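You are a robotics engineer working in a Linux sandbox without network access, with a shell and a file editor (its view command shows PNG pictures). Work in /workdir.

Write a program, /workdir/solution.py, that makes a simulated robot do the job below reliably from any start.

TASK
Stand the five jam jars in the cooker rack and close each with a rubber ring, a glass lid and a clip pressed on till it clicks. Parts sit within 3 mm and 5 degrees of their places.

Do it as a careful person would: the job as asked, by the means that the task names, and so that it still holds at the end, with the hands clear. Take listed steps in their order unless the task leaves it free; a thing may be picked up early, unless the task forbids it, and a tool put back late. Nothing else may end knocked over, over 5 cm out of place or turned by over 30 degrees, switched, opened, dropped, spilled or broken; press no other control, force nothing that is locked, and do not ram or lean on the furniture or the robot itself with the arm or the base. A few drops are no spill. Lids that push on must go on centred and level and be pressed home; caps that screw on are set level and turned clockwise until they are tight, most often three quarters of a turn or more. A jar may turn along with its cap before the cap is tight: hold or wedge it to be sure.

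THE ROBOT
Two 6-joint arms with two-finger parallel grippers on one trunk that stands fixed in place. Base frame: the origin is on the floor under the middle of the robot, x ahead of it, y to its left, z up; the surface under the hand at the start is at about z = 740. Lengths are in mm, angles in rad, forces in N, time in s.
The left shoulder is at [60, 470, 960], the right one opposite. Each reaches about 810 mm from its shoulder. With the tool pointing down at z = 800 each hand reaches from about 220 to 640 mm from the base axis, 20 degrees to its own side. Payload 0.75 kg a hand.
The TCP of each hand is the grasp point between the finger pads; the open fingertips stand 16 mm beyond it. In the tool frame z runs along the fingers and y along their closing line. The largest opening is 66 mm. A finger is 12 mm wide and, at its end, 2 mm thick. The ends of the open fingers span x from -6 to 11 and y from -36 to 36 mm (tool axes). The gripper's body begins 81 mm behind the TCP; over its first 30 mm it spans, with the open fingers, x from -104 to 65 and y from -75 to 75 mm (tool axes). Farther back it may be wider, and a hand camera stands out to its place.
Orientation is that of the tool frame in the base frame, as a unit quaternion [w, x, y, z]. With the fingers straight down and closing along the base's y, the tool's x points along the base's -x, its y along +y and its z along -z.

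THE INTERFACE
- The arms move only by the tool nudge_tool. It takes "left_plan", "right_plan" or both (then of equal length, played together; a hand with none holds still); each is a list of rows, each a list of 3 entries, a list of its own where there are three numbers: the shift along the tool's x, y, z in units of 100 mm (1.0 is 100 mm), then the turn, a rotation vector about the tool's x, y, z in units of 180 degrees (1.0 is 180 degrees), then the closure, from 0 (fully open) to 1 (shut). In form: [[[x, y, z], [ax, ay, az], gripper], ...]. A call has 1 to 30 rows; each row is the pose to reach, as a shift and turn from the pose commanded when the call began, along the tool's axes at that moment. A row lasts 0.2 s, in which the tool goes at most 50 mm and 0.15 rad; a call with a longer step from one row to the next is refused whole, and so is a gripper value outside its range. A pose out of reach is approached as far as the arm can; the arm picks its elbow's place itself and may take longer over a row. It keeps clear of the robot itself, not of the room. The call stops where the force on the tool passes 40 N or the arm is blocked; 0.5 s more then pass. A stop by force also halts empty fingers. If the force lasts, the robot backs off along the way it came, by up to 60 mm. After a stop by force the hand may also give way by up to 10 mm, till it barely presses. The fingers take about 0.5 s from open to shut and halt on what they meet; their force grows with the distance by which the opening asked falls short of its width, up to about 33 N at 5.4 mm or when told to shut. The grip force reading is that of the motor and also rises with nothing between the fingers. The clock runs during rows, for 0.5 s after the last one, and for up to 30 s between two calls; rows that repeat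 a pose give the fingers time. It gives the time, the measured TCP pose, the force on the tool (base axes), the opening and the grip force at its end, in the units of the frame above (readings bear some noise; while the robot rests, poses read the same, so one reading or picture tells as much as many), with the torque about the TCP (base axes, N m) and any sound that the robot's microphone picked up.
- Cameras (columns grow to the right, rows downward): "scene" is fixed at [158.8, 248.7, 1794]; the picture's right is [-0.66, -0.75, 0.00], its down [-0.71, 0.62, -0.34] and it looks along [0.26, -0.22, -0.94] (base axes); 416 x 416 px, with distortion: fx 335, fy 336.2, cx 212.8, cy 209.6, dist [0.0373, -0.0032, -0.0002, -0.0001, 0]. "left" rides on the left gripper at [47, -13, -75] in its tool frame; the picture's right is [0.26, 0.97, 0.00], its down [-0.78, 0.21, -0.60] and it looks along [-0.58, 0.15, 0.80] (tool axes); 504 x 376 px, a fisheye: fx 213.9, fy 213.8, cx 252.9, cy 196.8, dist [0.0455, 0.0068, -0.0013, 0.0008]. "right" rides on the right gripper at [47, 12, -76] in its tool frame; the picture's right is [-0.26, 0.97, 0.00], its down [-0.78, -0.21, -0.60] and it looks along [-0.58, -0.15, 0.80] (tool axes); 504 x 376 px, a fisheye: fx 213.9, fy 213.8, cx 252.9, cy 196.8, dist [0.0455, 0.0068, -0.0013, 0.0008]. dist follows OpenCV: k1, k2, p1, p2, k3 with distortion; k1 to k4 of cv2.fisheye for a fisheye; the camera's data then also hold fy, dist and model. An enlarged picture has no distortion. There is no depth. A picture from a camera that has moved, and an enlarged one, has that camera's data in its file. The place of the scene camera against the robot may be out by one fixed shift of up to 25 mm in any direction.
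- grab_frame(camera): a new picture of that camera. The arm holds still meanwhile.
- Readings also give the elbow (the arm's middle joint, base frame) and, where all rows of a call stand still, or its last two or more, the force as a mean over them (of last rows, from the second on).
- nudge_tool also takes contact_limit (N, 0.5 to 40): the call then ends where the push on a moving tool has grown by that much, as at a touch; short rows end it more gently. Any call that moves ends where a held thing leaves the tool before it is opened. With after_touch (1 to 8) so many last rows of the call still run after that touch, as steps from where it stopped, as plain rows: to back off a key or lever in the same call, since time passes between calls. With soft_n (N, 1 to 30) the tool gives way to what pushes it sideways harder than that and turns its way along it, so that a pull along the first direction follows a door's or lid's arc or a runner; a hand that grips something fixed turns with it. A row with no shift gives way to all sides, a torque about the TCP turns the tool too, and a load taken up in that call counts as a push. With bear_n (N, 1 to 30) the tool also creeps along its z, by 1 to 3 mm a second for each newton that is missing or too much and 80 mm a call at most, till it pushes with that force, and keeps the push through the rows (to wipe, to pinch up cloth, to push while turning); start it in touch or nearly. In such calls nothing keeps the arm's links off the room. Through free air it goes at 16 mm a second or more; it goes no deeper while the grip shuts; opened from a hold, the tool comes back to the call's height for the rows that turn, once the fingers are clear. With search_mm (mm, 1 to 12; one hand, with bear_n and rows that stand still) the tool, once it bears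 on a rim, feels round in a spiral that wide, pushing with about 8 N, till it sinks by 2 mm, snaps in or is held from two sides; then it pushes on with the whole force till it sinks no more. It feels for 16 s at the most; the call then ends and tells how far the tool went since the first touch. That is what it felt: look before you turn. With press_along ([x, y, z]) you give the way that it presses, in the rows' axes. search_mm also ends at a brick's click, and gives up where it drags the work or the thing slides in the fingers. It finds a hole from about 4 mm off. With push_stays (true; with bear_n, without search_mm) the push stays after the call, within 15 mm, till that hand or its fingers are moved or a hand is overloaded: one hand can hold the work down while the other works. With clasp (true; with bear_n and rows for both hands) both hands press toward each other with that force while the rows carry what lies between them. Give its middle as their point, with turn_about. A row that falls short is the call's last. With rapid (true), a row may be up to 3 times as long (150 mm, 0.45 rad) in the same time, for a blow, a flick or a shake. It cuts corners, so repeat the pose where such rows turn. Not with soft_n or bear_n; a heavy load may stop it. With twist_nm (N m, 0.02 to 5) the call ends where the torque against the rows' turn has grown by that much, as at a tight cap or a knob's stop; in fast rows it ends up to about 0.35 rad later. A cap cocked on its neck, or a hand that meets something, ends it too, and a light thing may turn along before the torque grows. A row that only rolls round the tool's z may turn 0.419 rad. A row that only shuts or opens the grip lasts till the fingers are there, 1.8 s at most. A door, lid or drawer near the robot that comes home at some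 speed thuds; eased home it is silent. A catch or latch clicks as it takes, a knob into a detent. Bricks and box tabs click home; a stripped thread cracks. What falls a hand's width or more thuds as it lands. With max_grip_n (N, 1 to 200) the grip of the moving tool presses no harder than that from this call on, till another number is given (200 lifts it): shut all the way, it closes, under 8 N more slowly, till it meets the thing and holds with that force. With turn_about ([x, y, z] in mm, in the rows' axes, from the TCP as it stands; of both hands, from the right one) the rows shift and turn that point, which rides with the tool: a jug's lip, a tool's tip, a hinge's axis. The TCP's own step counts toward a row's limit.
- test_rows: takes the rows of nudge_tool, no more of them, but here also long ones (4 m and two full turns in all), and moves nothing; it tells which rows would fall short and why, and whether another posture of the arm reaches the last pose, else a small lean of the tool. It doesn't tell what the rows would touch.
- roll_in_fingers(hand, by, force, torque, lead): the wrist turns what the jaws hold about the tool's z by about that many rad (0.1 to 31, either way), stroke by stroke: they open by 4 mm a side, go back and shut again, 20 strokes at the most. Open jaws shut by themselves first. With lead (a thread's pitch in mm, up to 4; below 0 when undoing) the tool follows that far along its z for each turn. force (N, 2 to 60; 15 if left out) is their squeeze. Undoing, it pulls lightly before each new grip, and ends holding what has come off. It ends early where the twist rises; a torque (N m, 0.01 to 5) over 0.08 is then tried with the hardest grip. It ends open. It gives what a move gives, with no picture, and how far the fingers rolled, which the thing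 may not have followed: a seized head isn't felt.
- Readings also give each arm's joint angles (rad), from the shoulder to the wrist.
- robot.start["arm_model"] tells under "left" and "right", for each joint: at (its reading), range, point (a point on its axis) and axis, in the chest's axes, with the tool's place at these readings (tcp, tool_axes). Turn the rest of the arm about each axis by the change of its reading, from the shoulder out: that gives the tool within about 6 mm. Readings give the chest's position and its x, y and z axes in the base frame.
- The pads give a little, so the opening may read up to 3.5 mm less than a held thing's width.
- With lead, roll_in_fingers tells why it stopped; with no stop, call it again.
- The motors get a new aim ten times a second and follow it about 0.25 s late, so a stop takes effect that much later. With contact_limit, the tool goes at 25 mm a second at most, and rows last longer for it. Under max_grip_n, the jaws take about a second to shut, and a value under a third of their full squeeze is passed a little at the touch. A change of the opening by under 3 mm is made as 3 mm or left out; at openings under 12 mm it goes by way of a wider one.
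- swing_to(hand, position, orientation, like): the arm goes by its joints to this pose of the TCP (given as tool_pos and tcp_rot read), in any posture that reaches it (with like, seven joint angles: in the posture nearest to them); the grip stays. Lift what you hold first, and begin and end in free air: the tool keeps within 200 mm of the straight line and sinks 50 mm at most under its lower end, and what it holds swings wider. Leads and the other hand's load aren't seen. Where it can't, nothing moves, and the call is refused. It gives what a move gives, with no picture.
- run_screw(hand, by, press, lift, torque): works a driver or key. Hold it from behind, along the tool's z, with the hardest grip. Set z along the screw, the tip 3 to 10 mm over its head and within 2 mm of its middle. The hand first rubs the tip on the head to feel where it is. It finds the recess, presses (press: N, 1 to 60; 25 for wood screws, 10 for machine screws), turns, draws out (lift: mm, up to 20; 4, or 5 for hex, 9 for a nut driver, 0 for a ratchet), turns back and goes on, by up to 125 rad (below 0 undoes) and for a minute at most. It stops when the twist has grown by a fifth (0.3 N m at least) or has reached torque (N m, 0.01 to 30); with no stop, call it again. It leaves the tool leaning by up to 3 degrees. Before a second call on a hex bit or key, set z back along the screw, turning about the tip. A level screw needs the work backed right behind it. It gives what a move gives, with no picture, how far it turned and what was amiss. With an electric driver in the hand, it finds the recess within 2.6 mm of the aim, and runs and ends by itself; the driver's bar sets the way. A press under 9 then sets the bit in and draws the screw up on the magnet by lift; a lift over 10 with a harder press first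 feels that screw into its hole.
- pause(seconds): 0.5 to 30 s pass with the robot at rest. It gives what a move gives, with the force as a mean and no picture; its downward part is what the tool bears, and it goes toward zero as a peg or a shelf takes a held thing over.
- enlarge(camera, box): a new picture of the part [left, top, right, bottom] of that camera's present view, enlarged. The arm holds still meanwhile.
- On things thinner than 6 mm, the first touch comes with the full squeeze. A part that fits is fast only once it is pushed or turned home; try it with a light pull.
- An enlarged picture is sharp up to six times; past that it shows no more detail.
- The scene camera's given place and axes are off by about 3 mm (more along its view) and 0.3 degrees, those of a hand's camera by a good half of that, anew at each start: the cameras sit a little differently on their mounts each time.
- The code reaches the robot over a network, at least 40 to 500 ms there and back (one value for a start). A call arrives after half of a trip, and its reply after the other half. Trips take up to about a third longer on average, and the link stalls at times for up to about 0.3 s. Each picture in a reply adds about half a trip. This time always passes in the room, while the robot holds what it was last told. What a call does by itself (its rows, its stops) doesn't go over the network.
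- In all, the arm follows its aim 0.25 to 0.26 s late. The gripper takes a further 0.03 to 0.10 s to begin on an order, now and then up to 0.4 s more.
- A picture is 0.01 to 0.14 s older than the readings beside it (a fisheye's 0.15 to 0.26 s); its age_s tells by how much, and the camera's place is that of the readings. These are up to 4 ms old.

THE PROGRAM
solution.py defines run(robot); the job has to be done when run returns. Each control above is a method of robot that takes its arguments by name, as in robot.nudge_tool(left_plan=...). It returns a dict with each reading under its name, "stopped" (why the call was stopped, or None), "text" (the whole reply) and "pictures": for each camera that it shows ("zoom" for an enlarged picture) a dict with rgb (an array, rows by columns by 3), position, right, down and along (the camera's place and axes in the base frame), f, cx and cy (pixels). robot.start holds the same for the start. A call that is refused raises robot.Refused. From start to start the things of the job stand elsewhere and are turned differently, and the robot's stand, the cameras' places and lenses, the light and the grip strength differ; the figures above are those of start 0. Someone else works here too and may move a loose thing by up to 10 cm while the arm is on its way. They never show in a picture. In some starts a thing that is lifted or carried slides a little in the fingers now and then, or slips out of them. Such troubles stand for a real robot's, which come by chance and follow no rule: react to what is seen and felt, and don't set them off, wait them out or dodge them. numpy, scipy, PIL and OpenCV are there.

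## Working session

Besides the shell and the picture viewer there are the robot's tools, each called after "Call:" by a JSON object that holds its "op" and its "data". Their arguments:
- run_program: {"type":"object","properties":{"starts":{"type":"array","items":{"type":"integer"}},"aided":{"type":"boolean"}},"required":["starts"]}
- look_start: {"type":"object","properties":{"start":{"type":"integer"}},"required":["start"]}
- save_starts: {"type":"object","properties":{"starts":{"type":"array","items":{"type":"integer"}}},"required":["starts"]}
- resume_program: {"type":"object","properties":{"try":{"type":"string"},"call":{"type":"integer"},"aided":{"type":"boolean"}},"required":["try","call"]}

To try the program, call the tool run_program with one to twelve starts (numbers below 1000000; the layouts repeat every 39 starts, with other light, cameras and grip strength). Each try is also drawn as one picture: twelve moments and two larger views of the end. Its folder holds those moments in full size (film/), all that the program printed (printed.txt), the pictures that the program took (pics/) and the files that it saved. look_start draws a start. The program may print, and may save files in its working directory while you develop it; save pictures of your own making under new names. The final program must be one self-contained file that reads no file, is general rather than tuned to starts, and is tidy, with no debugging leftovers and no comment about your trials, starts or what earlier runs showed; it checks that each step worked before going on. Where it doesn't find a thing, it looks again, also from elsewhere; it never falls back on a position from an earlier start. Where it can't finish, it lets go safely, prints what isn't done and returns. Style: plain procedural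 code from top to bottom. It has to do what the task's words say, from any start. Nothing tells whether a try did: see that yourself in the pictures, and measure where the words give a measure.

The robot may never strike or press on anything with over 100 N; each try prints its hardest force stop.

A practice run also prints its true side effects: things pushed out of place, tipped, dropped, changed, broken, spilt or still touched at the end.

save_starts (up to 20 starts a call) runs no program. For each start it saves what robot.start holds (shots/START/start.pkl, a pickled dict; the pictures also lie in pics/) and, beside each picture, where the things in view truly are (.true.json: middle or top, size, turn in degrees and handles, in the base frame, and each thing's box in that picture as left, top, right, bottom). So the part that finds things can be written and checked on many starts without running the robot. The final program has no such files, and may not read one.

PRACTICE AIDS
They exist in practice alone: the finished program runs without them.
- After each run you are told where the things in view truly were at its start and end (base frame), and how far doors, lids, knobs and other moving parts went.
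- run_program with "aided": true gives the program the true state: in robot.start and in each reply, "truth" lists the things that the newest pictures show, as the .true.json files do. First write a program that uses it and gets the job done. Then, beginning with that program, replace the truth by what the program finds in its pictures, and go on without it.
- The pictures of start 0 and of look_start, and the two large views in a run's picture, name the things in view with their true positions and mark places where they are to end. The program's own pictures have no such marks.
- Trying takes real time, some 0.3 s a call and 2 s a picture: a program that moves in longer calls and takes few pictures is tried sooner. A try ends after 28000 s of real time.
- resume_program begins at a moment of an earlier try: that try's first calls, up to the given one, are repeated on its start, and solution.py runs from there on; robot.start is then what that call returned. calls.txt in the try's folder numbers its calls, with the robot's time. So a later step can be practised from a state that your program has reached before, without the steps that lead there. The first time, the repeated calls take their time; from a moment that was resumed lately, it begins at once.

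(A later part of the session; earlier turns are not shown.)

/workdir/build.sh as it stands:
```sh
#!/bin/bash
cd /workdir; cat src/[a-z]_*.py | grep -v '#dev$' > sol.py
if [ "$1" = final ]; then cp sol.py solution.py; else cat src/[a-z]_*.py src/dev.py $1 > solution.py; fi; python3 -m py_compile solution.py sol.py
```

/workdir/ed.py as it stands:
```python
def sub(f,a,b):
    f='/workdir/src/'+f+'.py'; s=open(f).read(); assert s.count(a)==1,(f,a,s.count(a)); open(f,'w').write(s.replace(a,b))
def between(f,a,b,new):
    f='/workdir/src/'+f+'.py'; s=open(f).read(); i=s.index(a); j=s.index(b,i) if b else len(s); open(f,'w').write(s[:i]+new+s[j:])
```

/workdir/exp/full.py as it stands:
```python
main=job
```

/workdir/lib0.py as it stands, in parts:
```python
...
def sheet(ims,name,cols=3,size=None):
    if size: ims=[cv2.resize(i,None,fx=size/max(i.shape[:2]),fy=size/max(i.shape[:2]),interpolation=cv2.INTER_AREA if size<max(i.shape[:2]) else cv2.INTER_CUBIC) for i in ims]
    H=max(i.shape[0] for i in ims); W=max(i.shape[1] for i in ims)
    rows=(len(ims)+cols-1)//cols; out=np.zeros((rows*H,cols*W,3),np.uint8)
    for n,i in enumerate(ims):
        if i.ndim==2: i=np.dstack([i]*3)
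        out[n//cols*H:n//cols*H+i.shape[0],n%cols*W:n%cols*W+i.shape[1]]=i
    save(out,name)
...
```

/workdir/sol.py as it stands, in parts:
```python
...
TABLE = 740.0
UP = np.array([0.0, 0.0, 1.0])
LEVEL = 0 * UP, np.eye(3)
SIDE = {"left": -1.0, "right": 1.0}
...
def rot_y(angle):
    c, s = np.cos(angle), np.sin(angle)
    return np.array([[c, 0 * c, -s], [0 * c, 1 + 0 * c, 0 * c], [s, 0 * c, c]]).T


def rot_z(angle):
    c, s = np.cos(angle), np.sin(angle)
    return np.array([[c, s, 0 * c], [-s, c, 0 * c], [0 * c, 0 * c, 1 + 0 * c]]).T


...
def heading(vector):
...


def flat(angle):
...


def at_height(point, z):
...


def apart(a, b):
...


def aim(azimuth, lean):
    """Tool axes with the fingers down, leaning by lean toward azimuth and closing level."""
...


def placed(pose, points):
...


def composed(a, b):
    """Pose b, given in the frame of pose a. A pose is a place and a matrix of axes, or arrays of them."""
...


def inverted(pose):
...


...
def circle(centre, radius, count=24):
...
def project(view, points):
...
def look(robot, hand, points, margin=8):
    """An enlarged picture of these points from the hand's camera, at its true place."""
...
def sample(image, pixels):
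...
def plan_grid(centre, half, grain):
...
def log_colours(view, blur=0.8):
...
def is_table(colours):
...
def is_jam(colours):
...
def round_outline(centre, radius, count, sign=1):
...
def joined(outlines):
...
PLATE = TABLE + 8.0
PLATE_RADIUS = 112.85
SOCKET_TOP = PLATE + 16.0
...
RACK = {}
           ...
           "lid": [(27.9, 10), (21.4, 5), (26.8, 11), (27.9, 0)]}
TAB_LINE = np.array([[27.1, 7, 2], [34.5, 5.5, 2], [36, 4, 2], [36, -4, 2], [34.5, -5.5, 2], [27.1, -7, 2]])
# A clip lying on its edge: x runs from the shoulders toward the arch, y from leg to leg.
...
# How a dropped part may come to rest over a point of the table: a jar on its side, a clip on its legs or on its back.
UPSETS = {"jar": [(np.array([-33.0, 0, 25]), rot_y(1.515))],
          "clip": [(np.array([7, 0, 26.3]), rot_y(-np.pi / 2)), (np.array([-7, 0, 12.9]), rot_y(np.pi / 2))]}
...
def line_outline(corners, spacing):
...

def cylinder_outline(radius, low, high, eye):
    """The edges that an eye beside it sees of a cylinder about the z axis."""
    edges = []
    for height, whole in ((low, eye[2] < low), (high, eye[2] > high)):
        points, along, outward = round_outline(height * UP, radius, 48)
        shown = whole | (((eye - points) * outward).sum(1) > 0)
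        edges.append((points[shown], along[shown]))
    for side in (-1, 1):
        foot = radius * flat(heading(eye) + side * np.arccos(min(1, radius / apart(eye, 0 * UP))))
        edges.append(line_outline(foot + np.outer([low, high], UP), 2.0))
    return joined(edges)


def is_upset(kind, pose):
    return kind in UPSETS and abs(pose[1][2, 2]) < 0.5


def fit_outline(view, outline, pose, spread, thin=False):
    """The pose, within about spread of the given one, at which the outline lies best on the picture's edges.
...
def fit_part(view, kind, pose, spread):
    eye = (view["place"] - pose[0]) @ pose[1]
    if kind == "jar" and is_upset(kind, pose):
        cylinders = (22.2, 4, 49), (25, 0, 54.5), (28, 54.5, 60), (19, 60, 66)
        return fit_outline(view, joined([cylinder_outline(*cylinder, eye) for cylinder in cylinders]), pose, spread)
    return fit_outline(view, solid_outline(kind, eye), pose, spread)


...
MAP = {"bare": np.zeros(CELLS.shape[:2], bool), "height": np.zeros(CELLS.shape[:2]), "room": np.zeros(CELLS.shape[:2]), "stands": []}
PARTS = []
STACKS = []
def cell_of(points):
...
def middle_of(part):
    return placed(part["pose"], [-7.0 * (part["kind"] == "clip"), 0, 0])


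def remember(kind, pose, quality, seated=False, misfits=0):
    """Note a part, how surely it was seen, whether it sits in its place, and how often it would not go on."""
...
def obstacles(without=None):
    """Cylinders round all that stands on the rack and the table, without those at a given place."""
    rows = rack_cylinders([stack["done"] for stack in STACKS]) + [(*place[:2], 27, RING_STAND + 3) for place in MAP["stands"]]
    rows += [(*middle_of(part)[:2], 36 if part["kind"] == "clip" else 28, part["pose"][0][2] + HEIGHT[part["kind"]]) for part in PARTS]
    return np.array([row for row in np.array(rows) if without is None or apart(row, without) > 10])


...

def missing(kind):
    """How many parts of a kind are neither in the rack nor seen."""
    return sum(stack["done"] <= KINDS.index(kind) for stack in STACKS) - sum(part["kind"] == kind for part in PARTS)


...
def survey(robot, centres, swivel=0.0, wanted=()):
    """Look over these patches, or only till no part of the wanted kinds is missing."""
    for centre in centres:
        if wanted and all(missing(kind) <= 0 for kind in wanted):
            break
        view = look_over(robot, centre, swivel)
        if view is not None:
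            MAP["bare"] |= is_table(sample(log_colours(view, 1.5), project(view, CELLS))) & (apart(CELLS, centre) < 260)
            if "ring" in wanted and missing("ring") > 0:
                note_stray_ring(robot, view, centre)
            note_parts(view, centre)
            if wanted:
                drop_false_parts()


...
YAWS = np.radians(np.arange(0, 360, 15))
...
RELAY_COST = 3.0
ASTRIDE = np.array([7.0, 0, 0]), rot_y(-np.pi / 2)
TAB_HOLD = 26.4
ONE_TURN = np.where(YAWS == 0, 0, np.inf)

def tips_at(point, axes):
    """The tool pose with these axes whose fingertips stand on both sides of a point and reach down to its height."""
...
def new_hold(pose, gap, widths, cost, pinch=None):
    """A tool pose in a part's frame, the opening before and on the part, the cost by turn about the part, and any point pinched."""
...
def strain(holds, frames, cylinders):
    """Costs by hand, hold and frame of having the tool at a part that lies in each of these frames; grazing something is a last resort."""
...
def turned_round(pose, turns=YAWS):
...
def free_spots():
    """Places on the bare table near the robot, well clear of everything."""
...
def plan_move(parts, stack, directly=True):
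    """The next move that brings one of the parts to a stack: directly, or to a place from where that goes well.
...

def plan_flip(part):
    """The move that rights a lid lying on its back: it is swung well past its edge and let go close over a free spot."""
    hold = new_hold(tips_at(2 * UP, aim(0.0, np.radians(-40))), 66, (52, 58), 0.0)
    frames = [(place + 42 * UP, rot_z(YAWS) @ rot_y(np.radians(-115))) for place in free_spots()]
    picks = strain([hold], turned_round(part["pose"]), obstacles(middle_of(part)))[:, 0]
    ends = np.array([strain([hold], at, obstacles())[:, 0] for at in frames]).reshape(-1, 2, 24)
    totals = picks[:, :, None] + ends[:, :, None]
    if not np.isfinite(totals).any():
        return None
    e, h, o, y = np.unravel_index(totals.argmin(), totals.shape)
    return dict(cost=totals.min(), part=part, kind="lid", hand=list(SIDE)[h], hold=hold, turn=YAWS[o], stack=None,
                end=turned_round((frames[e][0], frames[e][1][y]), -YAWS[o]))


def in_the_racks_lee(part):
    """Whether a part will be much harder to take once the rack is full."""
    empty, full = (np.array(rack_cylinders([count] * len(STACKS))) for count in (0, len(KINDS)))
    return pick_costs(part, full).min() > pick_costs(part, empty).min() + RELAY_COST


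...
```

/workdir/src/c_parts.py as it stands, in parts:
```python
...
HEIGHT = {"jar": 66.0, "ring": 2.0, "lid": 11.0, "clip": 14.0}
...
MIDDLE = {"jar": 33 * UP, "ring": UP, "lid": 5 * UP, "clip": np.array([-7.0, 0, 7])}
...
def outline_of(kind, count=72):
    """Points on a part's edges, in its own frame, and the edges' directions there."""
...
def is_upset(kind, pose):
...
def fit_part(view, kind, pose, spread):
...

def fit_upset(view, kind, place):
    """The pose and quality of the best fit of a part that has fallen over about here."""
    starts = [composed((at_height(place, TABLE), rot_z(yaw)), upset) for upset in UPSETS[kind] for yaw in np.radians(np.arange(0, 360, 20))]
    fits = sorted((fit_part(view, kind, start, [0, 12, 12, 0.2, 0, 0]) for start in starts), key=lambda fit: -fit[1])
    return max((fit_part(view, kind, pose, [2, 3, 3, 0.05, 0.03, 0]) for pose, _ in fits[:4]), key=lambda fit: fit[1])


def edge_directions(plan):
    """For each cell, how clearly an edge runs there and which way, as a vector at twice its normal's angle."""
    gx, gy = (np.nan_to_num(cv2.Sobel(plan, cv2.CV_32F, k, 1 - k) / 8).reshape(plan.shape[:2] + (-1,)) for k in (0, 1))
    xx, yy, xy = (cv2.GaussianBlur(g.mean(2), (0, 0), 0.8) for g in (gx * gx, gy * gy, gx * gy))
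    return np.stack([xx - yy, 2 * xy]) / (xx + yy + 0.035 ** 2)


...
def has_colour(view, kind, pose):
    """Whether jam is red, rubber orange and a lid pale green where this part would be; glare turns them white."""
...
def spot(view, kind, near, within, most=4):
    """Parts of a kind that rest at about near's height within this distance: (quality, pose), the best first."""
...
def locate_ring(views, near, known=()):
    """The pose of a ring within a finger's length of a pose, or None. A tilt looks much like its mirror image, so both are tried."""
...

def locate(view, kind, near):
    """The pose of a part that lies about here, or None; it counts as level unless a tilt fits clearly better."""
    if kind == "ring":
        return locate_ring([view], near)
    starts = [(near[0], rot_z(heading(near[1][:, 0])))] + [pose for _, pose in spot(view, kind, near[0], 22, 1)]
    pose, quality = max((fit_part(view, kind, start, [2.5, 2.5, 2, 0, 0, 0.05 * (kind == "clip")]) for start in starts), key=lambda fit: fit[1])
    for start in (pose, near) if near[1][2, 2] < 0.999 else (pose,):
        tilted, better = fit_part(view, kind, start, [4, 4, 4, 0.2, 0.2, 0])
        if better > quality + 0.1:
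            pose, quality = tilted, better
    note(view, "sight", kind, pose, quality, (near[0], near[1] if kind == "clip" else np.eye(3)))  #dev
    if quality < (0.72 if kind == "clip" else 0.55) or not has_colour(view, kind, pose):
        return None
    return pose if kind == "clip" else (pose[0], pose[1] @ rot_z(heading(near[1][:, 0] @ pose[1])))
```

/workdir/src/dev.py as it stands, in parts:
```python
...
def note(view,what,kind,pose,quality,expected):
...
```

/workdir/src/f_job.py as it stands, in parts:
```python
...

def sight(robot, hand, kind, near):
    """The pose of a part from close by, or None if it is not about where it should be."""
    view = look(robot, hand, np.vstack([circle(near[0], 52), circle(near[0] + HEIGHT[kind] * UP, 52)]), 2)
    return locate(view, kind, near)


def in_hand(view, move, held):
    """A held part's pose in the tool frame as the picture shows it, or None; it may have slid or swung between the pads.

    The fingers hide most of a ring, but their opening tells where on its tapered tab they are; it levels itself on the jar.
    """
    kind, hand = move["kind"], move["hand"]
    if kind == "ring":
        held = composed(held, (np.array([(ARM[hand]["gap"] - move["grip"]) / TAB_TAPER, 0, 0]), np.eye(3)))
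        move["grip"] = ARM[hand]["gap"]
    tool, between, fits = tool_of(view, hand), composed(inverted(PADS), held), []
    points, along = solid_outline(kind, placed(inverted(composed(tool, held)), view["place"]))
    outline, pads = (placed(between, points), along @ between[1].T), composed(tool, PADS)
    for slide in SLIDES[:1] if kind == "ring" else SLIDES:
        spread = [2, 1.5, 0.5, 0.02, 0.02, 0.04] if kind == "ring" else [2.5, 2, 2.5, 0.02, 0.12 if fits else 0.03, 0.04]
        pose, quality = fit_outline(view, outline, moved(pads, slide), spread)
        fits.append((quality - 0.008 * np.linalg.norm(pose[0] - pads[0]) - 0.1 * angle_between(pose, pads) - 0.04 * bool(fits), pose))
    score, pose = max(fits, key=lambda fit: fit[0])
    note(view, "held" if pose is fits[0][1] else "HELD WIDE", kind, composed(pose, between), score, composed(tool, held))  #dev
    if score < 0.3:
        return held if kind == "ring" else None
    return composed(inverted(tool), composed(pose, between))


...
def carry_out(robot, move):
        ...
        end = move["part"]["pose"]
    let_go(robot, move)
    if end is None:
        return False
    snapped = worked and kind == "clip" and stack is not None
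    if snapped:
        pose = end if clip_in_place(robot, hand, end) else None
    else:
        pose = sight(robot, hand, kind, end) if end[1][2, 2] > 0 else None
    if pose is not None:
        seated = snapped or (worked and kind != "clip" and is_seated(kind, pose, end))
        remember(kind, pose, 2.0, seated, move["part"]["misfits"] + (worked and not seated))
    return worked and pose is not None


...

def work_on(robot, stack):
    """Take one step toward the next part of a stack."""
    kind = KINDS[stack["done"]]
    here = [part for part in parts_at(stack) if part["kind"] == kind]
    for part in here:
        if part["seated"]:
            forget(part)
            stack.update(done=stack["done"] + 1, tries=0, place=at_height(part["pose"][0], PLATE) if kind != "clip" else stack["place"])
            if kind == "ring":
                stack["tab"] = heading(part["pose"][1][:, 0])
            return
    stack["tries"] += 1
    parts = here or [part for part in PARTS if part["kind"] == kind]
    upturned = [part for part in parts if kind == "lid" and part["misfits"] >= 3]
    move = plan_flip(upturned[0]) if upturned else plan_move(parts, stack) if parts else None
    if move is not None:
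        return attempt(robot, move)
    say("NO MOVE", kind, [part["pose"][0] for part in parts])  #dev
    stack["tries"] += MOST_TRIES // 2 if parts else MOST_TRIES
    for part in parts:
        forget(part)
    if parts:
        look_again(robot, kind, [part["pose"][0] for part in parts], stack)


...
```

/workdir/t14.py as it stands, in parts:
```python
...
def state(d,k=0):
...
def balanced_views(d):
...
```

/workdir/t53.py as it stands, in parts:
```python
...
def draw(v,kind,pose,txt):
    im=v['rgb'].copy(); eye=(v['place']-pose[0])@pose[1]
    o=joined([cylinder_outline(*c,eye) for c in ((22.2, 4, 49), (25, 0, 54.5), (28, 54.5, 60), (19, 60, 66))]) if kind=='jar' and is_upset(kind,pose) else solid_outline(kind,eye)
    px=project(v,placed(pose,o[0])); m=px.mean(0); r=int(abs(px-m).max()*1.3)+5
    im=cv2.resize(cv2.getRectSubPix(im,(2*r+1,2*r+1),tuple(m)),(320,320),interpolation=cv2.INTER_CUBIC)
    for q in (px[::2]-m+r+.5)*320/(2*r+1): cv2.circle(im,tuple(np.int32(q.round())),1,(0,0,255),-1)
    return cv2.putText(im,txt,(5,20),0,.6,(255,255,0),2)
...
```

View /workdir/v/a.png

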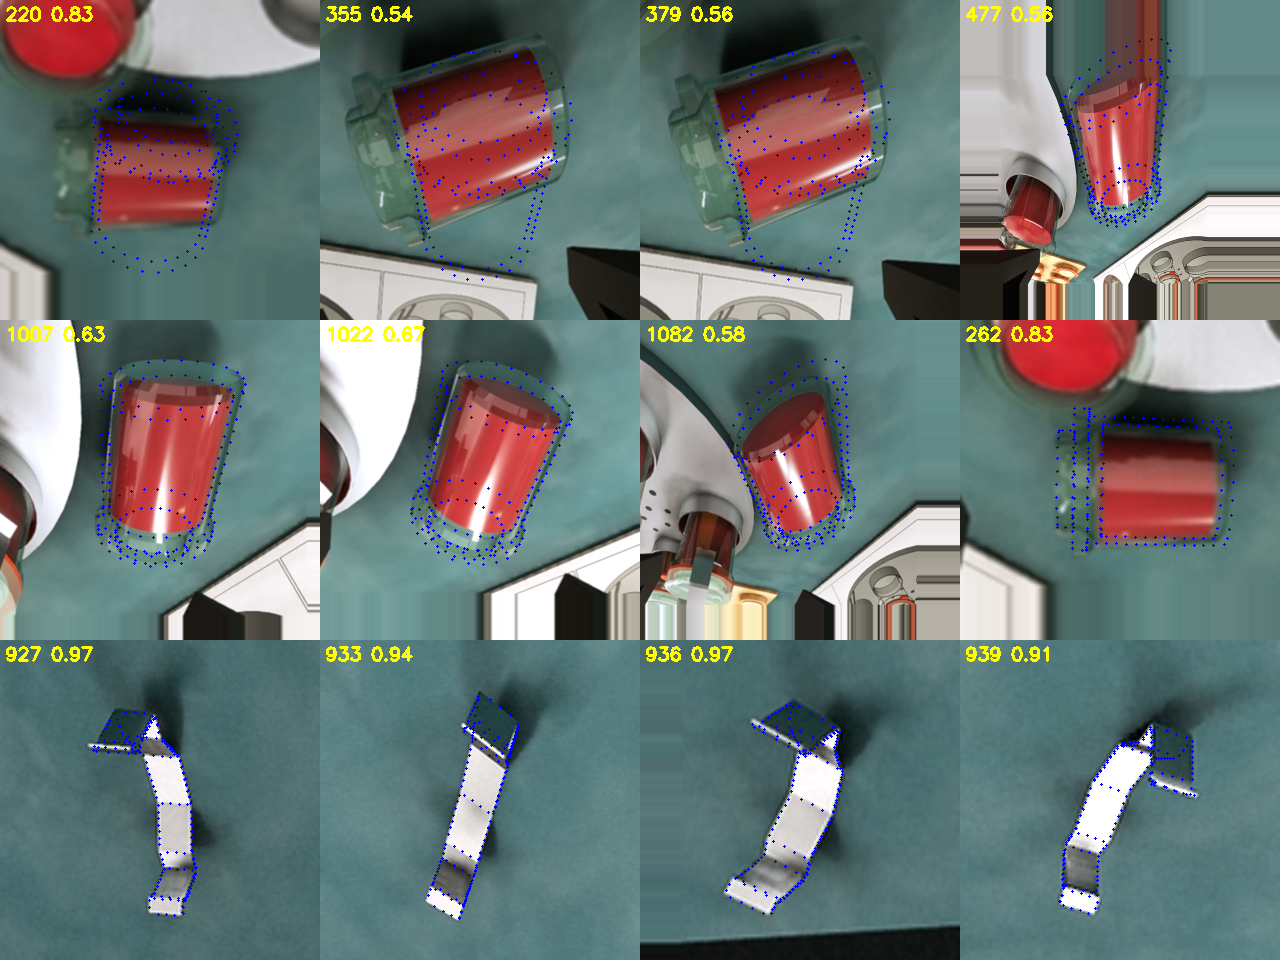

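```bash
cd /workdir && cat > t54.py <<'E'
from t53 import *
from scipy.optimize import minimize
d='runs/029_start43'; state(d,0); V={v['call']:v for v in balanced_views(d)}
vs=[V[c] for c in (355,1007,1022,1082,477)]
ims=[]
for v in vs:
    c=log_colours(v); m=np.uint8(c[...,0]-c[...,1]>.15); n,l=cv2.connectedComponents(m); px=project(v,np.array([549,14,766.])).astype(int)
    k=np.bincount(l[px[1]-25:px[1]+25,px[0]-25:px[0]+25].ravel())[1:].argmax()+1
    hull=cv2.convexHull(np.argwhere(l==k)[:,::-1].astype(np.int32)); M=np.zeros(m.shape,np.uint8); cv2.fillConvexPoly(M,hull,1); v['M']=M
def pose_of(x): return composed((np.array([x[0],x[1],740+x[3]]),rot_z(x[2])),UPSETS['jar'][0])
def iou(v,pose,r,lo):
    px=project(v,placed(pose,np.vstack([circle(lo*UP,r,36),circle(49*UP,r,36)])))
    M=np.zeros(v['M'].shape,np.uint8); cv2.fillConvexPoly(M,cv2.convexHull(np.int32(px*16)),1,shift=4); return (M&v['M']).sum()/(M|v['M']).sum()
for v in vs:
    r=minimize(lambda x:-iou(v,pose_of([*x[:3],0]),x[3],x[4]),[549,14,-.95,22,5],method='Powell',options=dict(xtol=.01,direc=np.diag([1,1,.05,.5,1.]))); print(v['call'],r.x.round(2).tolist(),r.fun)
    ims.append(draw(v,'jar',pose_of([*r.x[:3],0]),''))
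sheet(ims,'a',3,420)
E
OMP_NUM_THREADS=1 timeout 570 python3 t54.py
```

```text
355 [549.47, 13.53, -1.03, 20.33, 5.89] -0.9615718627876683
1007 [550.75, 12.66, -1.06, 20.48, 6.67] -0.955592812311925
1022 [550.16, 13.9, -1.05, 20.57, 6.59] -0.9642956145700504
1082 [550.16, 12.78, -1.06, 20.81, 5.36] -0.9725108060969136
477 [550.53, 13.72, -1.03, 20.42, 5.71] -0.9709249918490248
```

View /workdir/v/a.png

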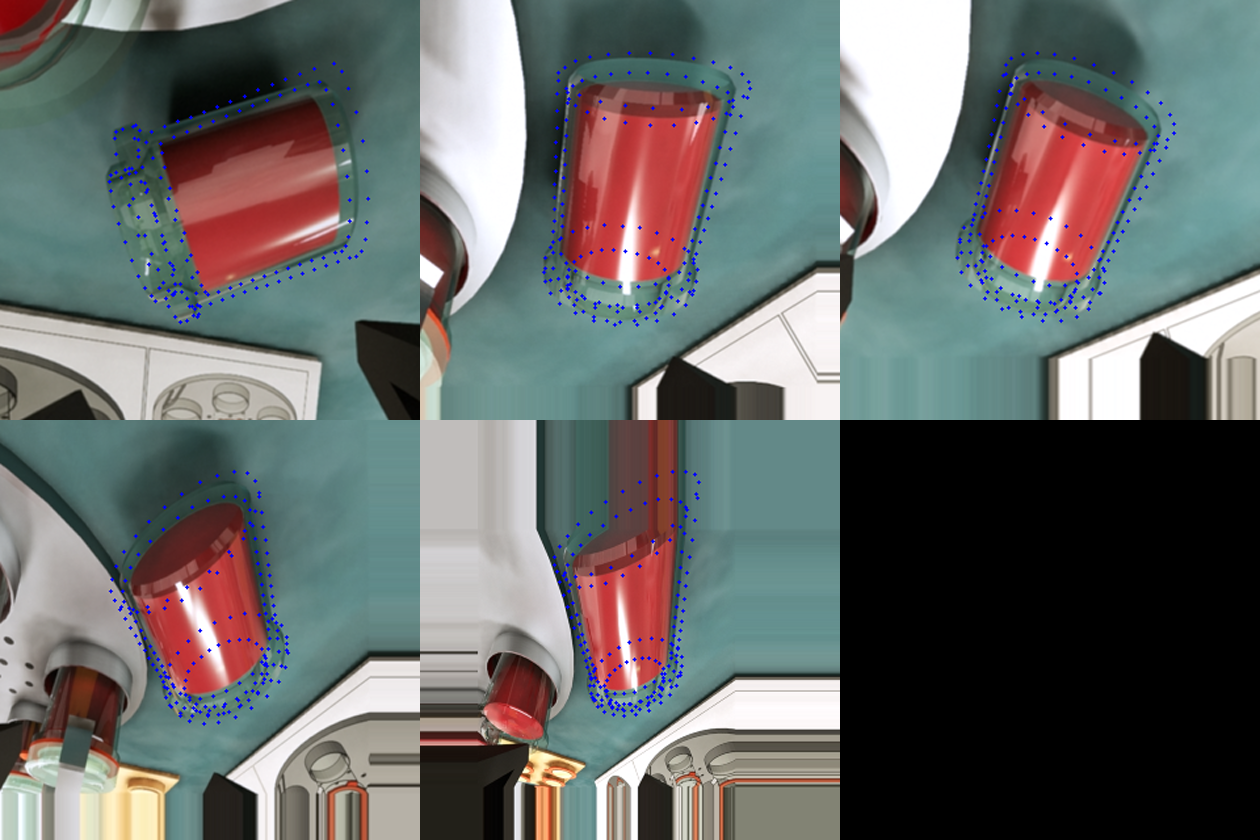

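```bash
cd /workdir && python3 - <<'E'
from ed import *
between('c_parts','def cylinder_outline(','def is_upset','''def cone_outline(low, high, eye):
    """The edges that an eye beside it sees of a cone about the z axis between two circles, each a radius and a height."""
    edges = []
    for (radius, height), whole in ((low, eye[2] < low[1]), (high, eye[2] > high[1])):
        points, along, outward = round_outline(height * UP, radius, 48)
        shown = whole | (((eye - points) * outward).sum(1) > 0)
        edges.append((points[shown], along[shown]))
    for side in (-1, 1):
        outward = flat(heading(eye) + side * np.arccos(min(1, low[0] / apart(eye, 0 * UP))))
        edges.append(line_outline(np.array([radius * outward + height * UP for radius, height in (low, high)]), 1.5))
    return joined(edges)


''')
sub('c_parts','''        cylinders = (22.2, 4, 49), (25, 0, 54.5), (28, 54.5, 60), (19, 60, 66)
        return fit_outline(view, joined([cylinder_outline(*cylinder, eye) for cylinder in cylinders]), pose, spread)''','''        return fit_outline(view, joined([cone_outline(*cone, eye) for cone in JAR_CONES]), pose, spread)''')
sub('c_parts','''(np.array([-33.0, 0, 25]), rot_y(1.515))''','''(np.array([-33, 0, 21.6]), rot_y(1.457))''')
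sub('c_parts','''TAB_LINE = ''','''JAR_CONES = [((19.2, 5), (22.2, 49)), ((21.7, 0), (25, 54.5)), ((28, 54.5), (28, 60)), ((19, 60), (19, 66))]
TAB_LINE = ''')
s=open('t53.py').read().replace("[cylinder_outline(*c,eye) for c in ((22.2, 4, 49), (25, 0, 54.5), (28, 54.5, 60), (19, 60, 66))]","[cone_outline(*c,eye) for c in JAR_CONES]"); open('t53.py','w').write(s)
s=open('t54.py').read().replace("circle(49*UP,r,36)","circle(49*UP,22.2,36)").replace("-.95,22,5","-1.03,19.2,5"); open('t54.py','w').write(s)
E
./build.sh exp/full.py; OMP_NUM_THREADS=1 timeout 570 python3 t54.py; cp v/a.png v/b.png; OMP_NUM_THREADS=1 timeout 570 python3 t53.py | head -8
```

```text
355 [551.45, 12.76, -1.08, 19.59, 4.44] -0.9881377340875391
1007 [551.14, 12.48, -1.07, 19.9, 6.1] -0.9832140533506831
1022 [550.09, 13.51, -1.08, 19.89, 6.02] -0.990901987050681
1082 [549.78, 12.26, -1.08, 19.76, 5.19] -0.9910179640718563
477 [549.89, 13.09, -1.08, 19.91, 6.01] -0.9948640424830901
220 0.86 [545.  16. 766.] [-1. -0.  0.] -0.99 2.0 [0.81]
355 0.81 [551.  13. 765.] [ 0. -1.  0.] -0.99 2.2 []
379 0.82 [550.  14. 764.] [ 0. -1.  0.] -0.99 2.2 []
477 0.65 [550.  13. 765.] [ 0. -1.  0.] -0.99 2.6 []
1007 0.77 [551.  13. 765.] [ 0. -1.  0.] -0.99 2.2 []
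1022 0.79 [550.  13. 765.] [ 0. -1.  0.] -0.99 2.1 [0.51]
1082 0.76 [550.  12. 765.] [ 0. -1.  0.] -0.99 2.2 []
262 0.86 [544.  18. 766.] [-1. -0.  0.] -0.99 3.4 [0.81]
```

View /workdir/v/b.png

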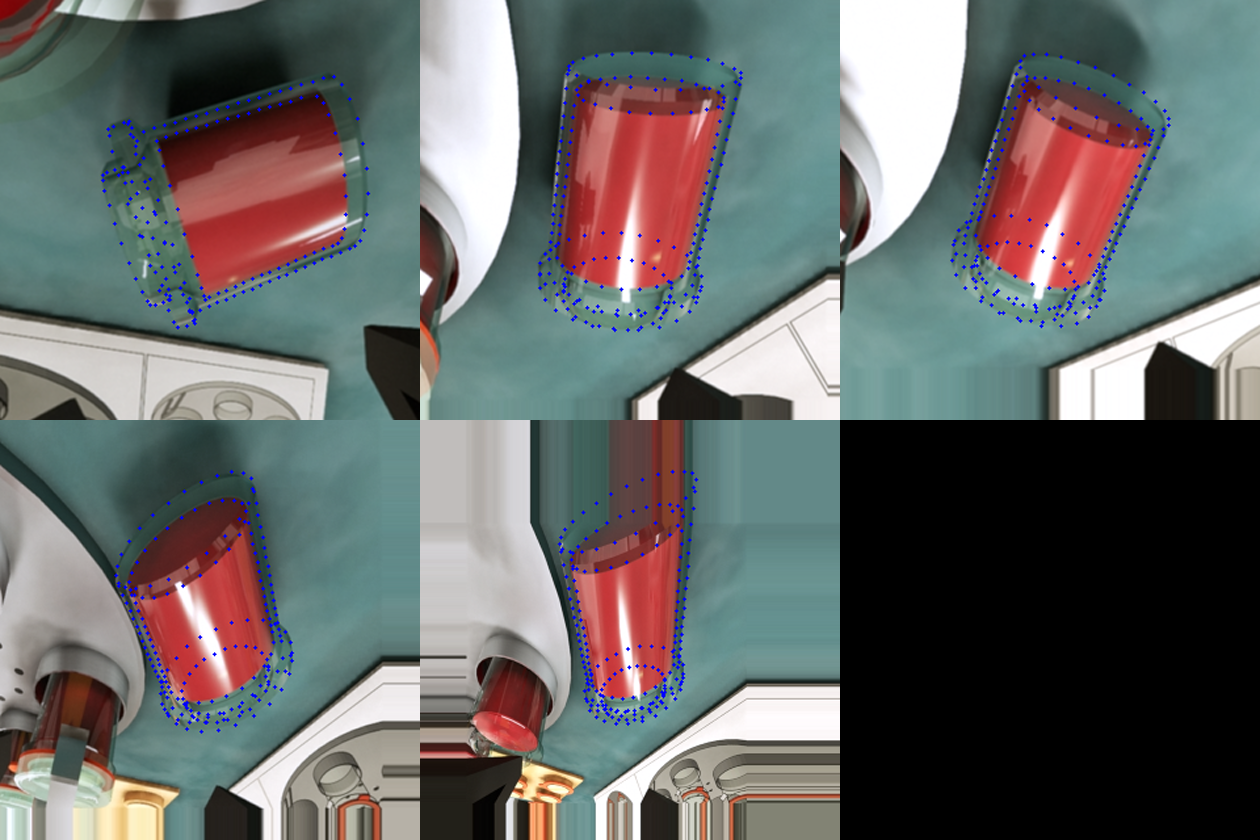

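```bash
cd /workdir && python3 - <<'E'
from ed import *
sub('c_parts','((19.2, 5), (22.2, 49))','((19.8, 5.6), (22.2, 49))')
between('c_parts','def fit_upset(','def edge_directions','')
sub('c_parts','''def locate(view, kind, near):
    """The pose of a part that lies about here, or None; it counts as level unless a tilt fits clearly better."""
    if kind == "ring":
        return locate_ring([view], near)
    starts = [(near[0], rot_z(heading(near[1][:, 0])))] + [pose for _, pose in spot(view, kind, near[0], 22, 1)]
''','''def blobs(view, kind, centre, within):
    """The middles of patches of jam or, for a clip that shows its broad side, of narrow patches on the table; the clearest first."""
    grid = plan_grid(at_height(centre, TABLE + 24), within + 40, 2.0)
    colours = sample(log_colours(view), project(view, grid))
    mask = np.float32(is_jam(colours)) if kind == "jar" else cv2.morphologyEx(np.float32(~is_table(colours)), cv2.MORPH_TOPHAT, np.ones((13, 13)))
    density = cv2.GaussianBlur(mask, (0, 0), 7)
    peaks = (density == cv2.dilate(density, np.ones((21, 21)))) & (density > 0.12) & (apart(grid, centre) < within)
    return grid[peaks][np.argsort(-density[peaks])]


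def fit_upset(view, kind, near):
    """The pose and quality of the best fit of a part that has fallen over about here, on the table or across the rack's sockets."""
    yaws = heading(near[1][:, 1]) - np.pi / 2 + np.radians(np.arange(-80, 100 if kind == "clip" else 280, 20))
    fits = [(near, 0.0)]
    for place in blobs(view, kind, placed(near, MIDDLE[kind]), 45)[:2]:
        ground = SOCKET_TOP - 3 if apart(place, RACK["centre"]) < PLATE_RADIUS else TABLE
        starts = [composed((at_height(place, ground), rot_z(yaw)), upset) for upset in UPSETS[kind] for yaw in yaws]
        for pose, _ in sorted((fit_part(view, kind, start, [0, 14, 14, 0.2, 0, 0]) for start in starts), key=lambda fit: -fit[1])[:4]:
            fits += [fit_part(view, kind, pose, spread) for spread in ([2, 3, 3, 0.05, 0.03, 0], [10, 6, 6, 0.1, 0.3, 0])]
    return max(fits, key=lambda fit: fit[1])


def fit_upright(view, kind, near):
    """The pose and quality of the best fit of a part about here; it counts as level unless a tilt fits clearly better."""
    starts = [(near[0], rot_z(heading(near[1][:, 0])))] + [pose for _, pose in spot(view, kind, near[0], 22, 1)]
''')
between('c_parts','''    note(view, "sight", kind, pose, quality, (near[0], near[1] if kind''','''    return pose if kind == "clip" else (pose[0], pose[1] @ rot_z(heading(near''','''    return pose, quality * has_colour(view, kind, pose)


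def locate(view, kind, near):
    """The pose of a part that lies about here, or None."""
    if kind == "ring":
        return locate_ring([view], near)
    pose, quality = fit_upright(view, kind, (at_height(placed(near, MIDDLE[kind]), TABLE), np.eye(3)) if is_upset(kind, near) else near)
    if kind in UPSETS and quality < 0.72:
        upset, better = fit_upset(view, kind, near)
        note(view, "upset", kind, upset, better, near)  #dev
        if better > max(quality + 0.1, 0.8 if kind == "clip" else 0.6):
            return upset
    note(view, "sight", kind, pose, quality, (near[0], near[1] if kind == "clip" else np.eye(3)))  #dev
    if quality < (0.72 if kind == "clip" else 0.55):
        return None
''')
sub('d_world','''    return placed(part["pose"], [-7.0 * (part["kind"] == "clip"), 0, 0])''','''    return placed(part["pose"], MIDDLE[part["kind"]])''')
sub('d_world','''    rows += [(*middle_of(part)[:2], 36 if part["kind"] == "clip" else 28, part["pose"][0][2] + HEIGHT[part["kind"]]) for part in PARTS]
''','''    for part in PARTS:
        points = placed(part["pose"], outline_of(part["kind"], 12)[0])
        rows.append((*middle_of(part)[:2], apart(points, middle_of(part)).max(), points[:, 2].max()))
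''')
sub('d_world','''def missing(kind):''','''def sight(robot, hand, kind, near):
    """The pose of a part from an enlarged picture, or None if it is not about where it should be."""
    points = [circle(placed(near, MIDDLE[kind]) + side * HEIGHT[kind] / 2 * UP, 52) for side in (-1, 1)]
    return locate(look(robot, hand, np.vstack(points), 2), kind, near)


def note_upset_part(robot, view, centre, kind):
    """Enlarge what looks like a jar or a clip and belongs to nothing known, and note how it lies."""
    for place in blobs(view, kind, centre, 170)[:6]:
        known = [middle_of(part) for part in PARTS] + [at_height(stack["place"], PLATE + 30) for stack in STACKS if stack["done"]]
        on_table = MAP["height"][cell_of(place)] < TABLE + 60 and (kind == "jar" or apart(place, RACK["centre"]) > PLATE_RADIUS + 12)
        if missing(kind) > 0 and on_table and all(apart(place, other) > 38 for other in known):
            pose = sight(robot, view["hand"], kind, (at_height(place, TABLE), np.eye(3)))
            if pose is not None and all(apart(placed(pose, MIDDLE[kind]), other) > 38 for other in known):
                remember(kind, pose, 1.5)


def missing(kind):''')
sub('d_world','''            if "ring" in wanted and missing("ring") > 0:
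''','''            for kind in UPSETS:
                if kind in wanted:
                    note_upset_part(robot, view, centre, kind)
            if "ring" in wanted and missing("ring") > 0:
''')
between('f_job','def sight(robot','def in_hand','')
between('e_plan','def plan_flip(','def in_the_racks_lee','''def upset_holds(kind, upset):
    """Holds on a part that lies the wrong way: glass is taken across its rim, a clip anyhow by its arch or a leg, whichever is up."""
    azimuths, gap, widths = np.radians([0, 180]), 66, (52, 58)
    points = [placed(upset, 57 * UP) - 9 * UP if kind == "jar" else 2 * UP]
    if kind == "clip":
        azimuths, gap, widths = np.radians(np.r_[30:151:30, 210:331:30]), 32, (0.5, 22)
        points = [31 * UP] if upset[1][2, 0] > 0 else [np.array([0, y, 24]) for y in (-29.4, 29.4)]
    return [new_hold(composed(inverted(upset), tips_at(point, aim(azimuth, lean))), gap, widths, 0.0)
            for point in points for azimuth in azimuths for lean in np.radians(np.arange(-50, 61, 10))]


def plan_righting(part):
    """The move that rights a part on a free spot: a jar is stood up; a clip or a lid is tipped past its edge and let go.

    A jar that the arm cannot stand up at once is laid there, turned so that it can.
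    """
    kind, turns = part["kind"], YAWS if part["kind"] == "lid" else YAWS[:1]
    upset = max(UPSETS.get(kind, [LEVEL]), key=lambda upset: upset[1][2] @ part["pose"][1][2])
    holds, ends = upset_holds(kind, upset), []
    picks = strain(holds, turned_round(part["pose"], turns), obstacles(middle_of(part)))
    for place in free_spots():
        for righted in [composed(tipped, upset) for tipped in TIPPED[kind]] if kind in TIPPED else [LEVEL]:
            frames = composed(turned_round((place, np.eye(3))), righted)
            ends.append((strain(holds, frames, obstacles()), frames))
        if kind == "jar":
            frames = composed(turned_round((place, np.eye(3))), upset)
            costs = strain(holds, frames, obstacles())
            ends.append((costs + (costs + ends[-1][0].min(2, keepdims=True)).min((0, 1)) + RELAY_COST, frames))
    totals = np.array([picks[..., None] + costs[:, :, None] for costs, _ in ends])
    if not np.isfinite(totals).any():
        return None
    e, h, f, o, y = np.unravel_index(totals.argmin(), totals.shape)
    return dict(cost=totals.min(), part=part, kind=kind, hand=list(SIDE)[h], hold=holds[f], turn=turns[o], stack=None,
                end=turned_round((ends[e][1][0][y], ends[e][1][1][y]), -turns[o]))


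''')
sub('e_plan','''TAB_HOLD = 26.4
''','''TIPPED = {kind: [(height * UP, rot_y(side * angle)) for side in (-1, 1)] for kind, height, angle in (("lid", 42, 2.0), ("clip", 14, 0.9))}
TAB_HOLD = 26.4
''')
sub('f_job','''    upturned = [part for part in parts if kind == "lid" and part["misfits"] >= 3]
    move = plan_flip(upturned[0]) if upturned else plan_move(parts, stack) if parts else None
''','''    upright = [part for part in parts if not is_wrong_way_up(part)]
    move = next(filter(None, map(plan_righting, filter(is_wrong_way_up, parts))), None) or (plan_move(upright, stack) if upright else None)
''')
sub('f_job','''def work_on(robot, stack):''','''def is_wrong_way_up(part):
    """A lid on its back looks much as it should, but will not go on."""
    return part["misfits"] >= 3 if part["kind"] == "lid" else is_upset(part["kind"], part["pose"])


def work_on(robot, stack):''')
sub('f_job','''        pose = sight(robot, hand, kind, end) if end[1][2, 2] > 0 else None
''','''        pose = sight(robot, hand, kind, end)
''')
E
sed -n '/^def fit_upright/,$p' src/c_parts.py; sed -n '/^def carry_out/,/^# ----/p' src/f_job.py | tail -22
```

```text
def fit_upright(view, kind, near):
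    """The pose and quality of the best fit of a part about here; it counts as level unless a tilt fits clearly better."""
    starts = [(near[0], rot_z(heading(near[1][:, 0])))] + [pose for _, pose in spot(view, kind, near[0], 22, 1)]
    pose, quality = max((fit_part(view, kind, start, [2.5, 2.5, 2, 0, 0, 0.05 * (kind == "clip")]) for start in starts), key=lambda fit: fit[1])
    for start in (pose, near) if near[1][2, 2] < 0.999 else (pose,):
        tilted, better = fit_part(view, kind, start, [4, 4, 4, 0.2, 0.2, 0])
        if better > quality + 0.1:
            pose, quality = tilted, better
    return pose, quality * has_colour(view, kind, pose)


def locate(view, kind, near):
    """The pose of a part that lies about here, or None."""
    if kind == "ring":
        return locate_ring([view], near)
    pose, quality = fit_upright(view, kind, (at_height(placed(near, MIDDLE[kind]), TABLE), np.eye(3)) if is_upset(kind, near) else near)
    if kind in UPSETS and quality < 0.72:
        upset, better = fit_upset(view, kind, near)
        note(view, "upset", kind, upset, better, near)  #dev
        if better > max(quality + 0.1, 0.8 if kind == "clip" else 0.6):
            return upset
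    note(view, "sight", kind, pose, quality, (near[0], near[1] if kind == "clip" else np.eye(3)))  #dev
    if quality < (0.72 if kind == "clip" else 0.55):
        return None
    return pose if kind == "clip" else (pose[0], pose[1] @ rot_z(heading(near[1][:, 0] @ pose[1])))
        end = fit_on(robot, move, held)
    elif is_gripping(move) and set_down(robot, move, tool_for(turned_round(move["end"], move["turn"]), move["hold"])):
        end = move["end"]
    worked = end is not None
    if not worked: say("PUT FAILED", ARM[hand]["gap"])  #dev
    if not worked and ARM[hand]["gap"] > 0.4 and set_down(robot, move, taken_at):
        end = move["part"]["pose"]
    let_go(robot, move)
    if end is None:
        return False
    snapped = worked and kind == "clip" and stack is not None
    if snapped:
        pose = end if clip_in_place(robot, hand, end) else None
    else:
        pose = sight(robot, hand, kind, end)
    if pose is not None:
        seated = snapped or (worked and kind != "clip" and is_seated(kind, pose, end))
        remember(kind, pose, 2.0, seated, move["part"]["misfits"] + (worked and not seated))
    return worked and pose is not None


# ---------------------------------------------------------------- the job
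```

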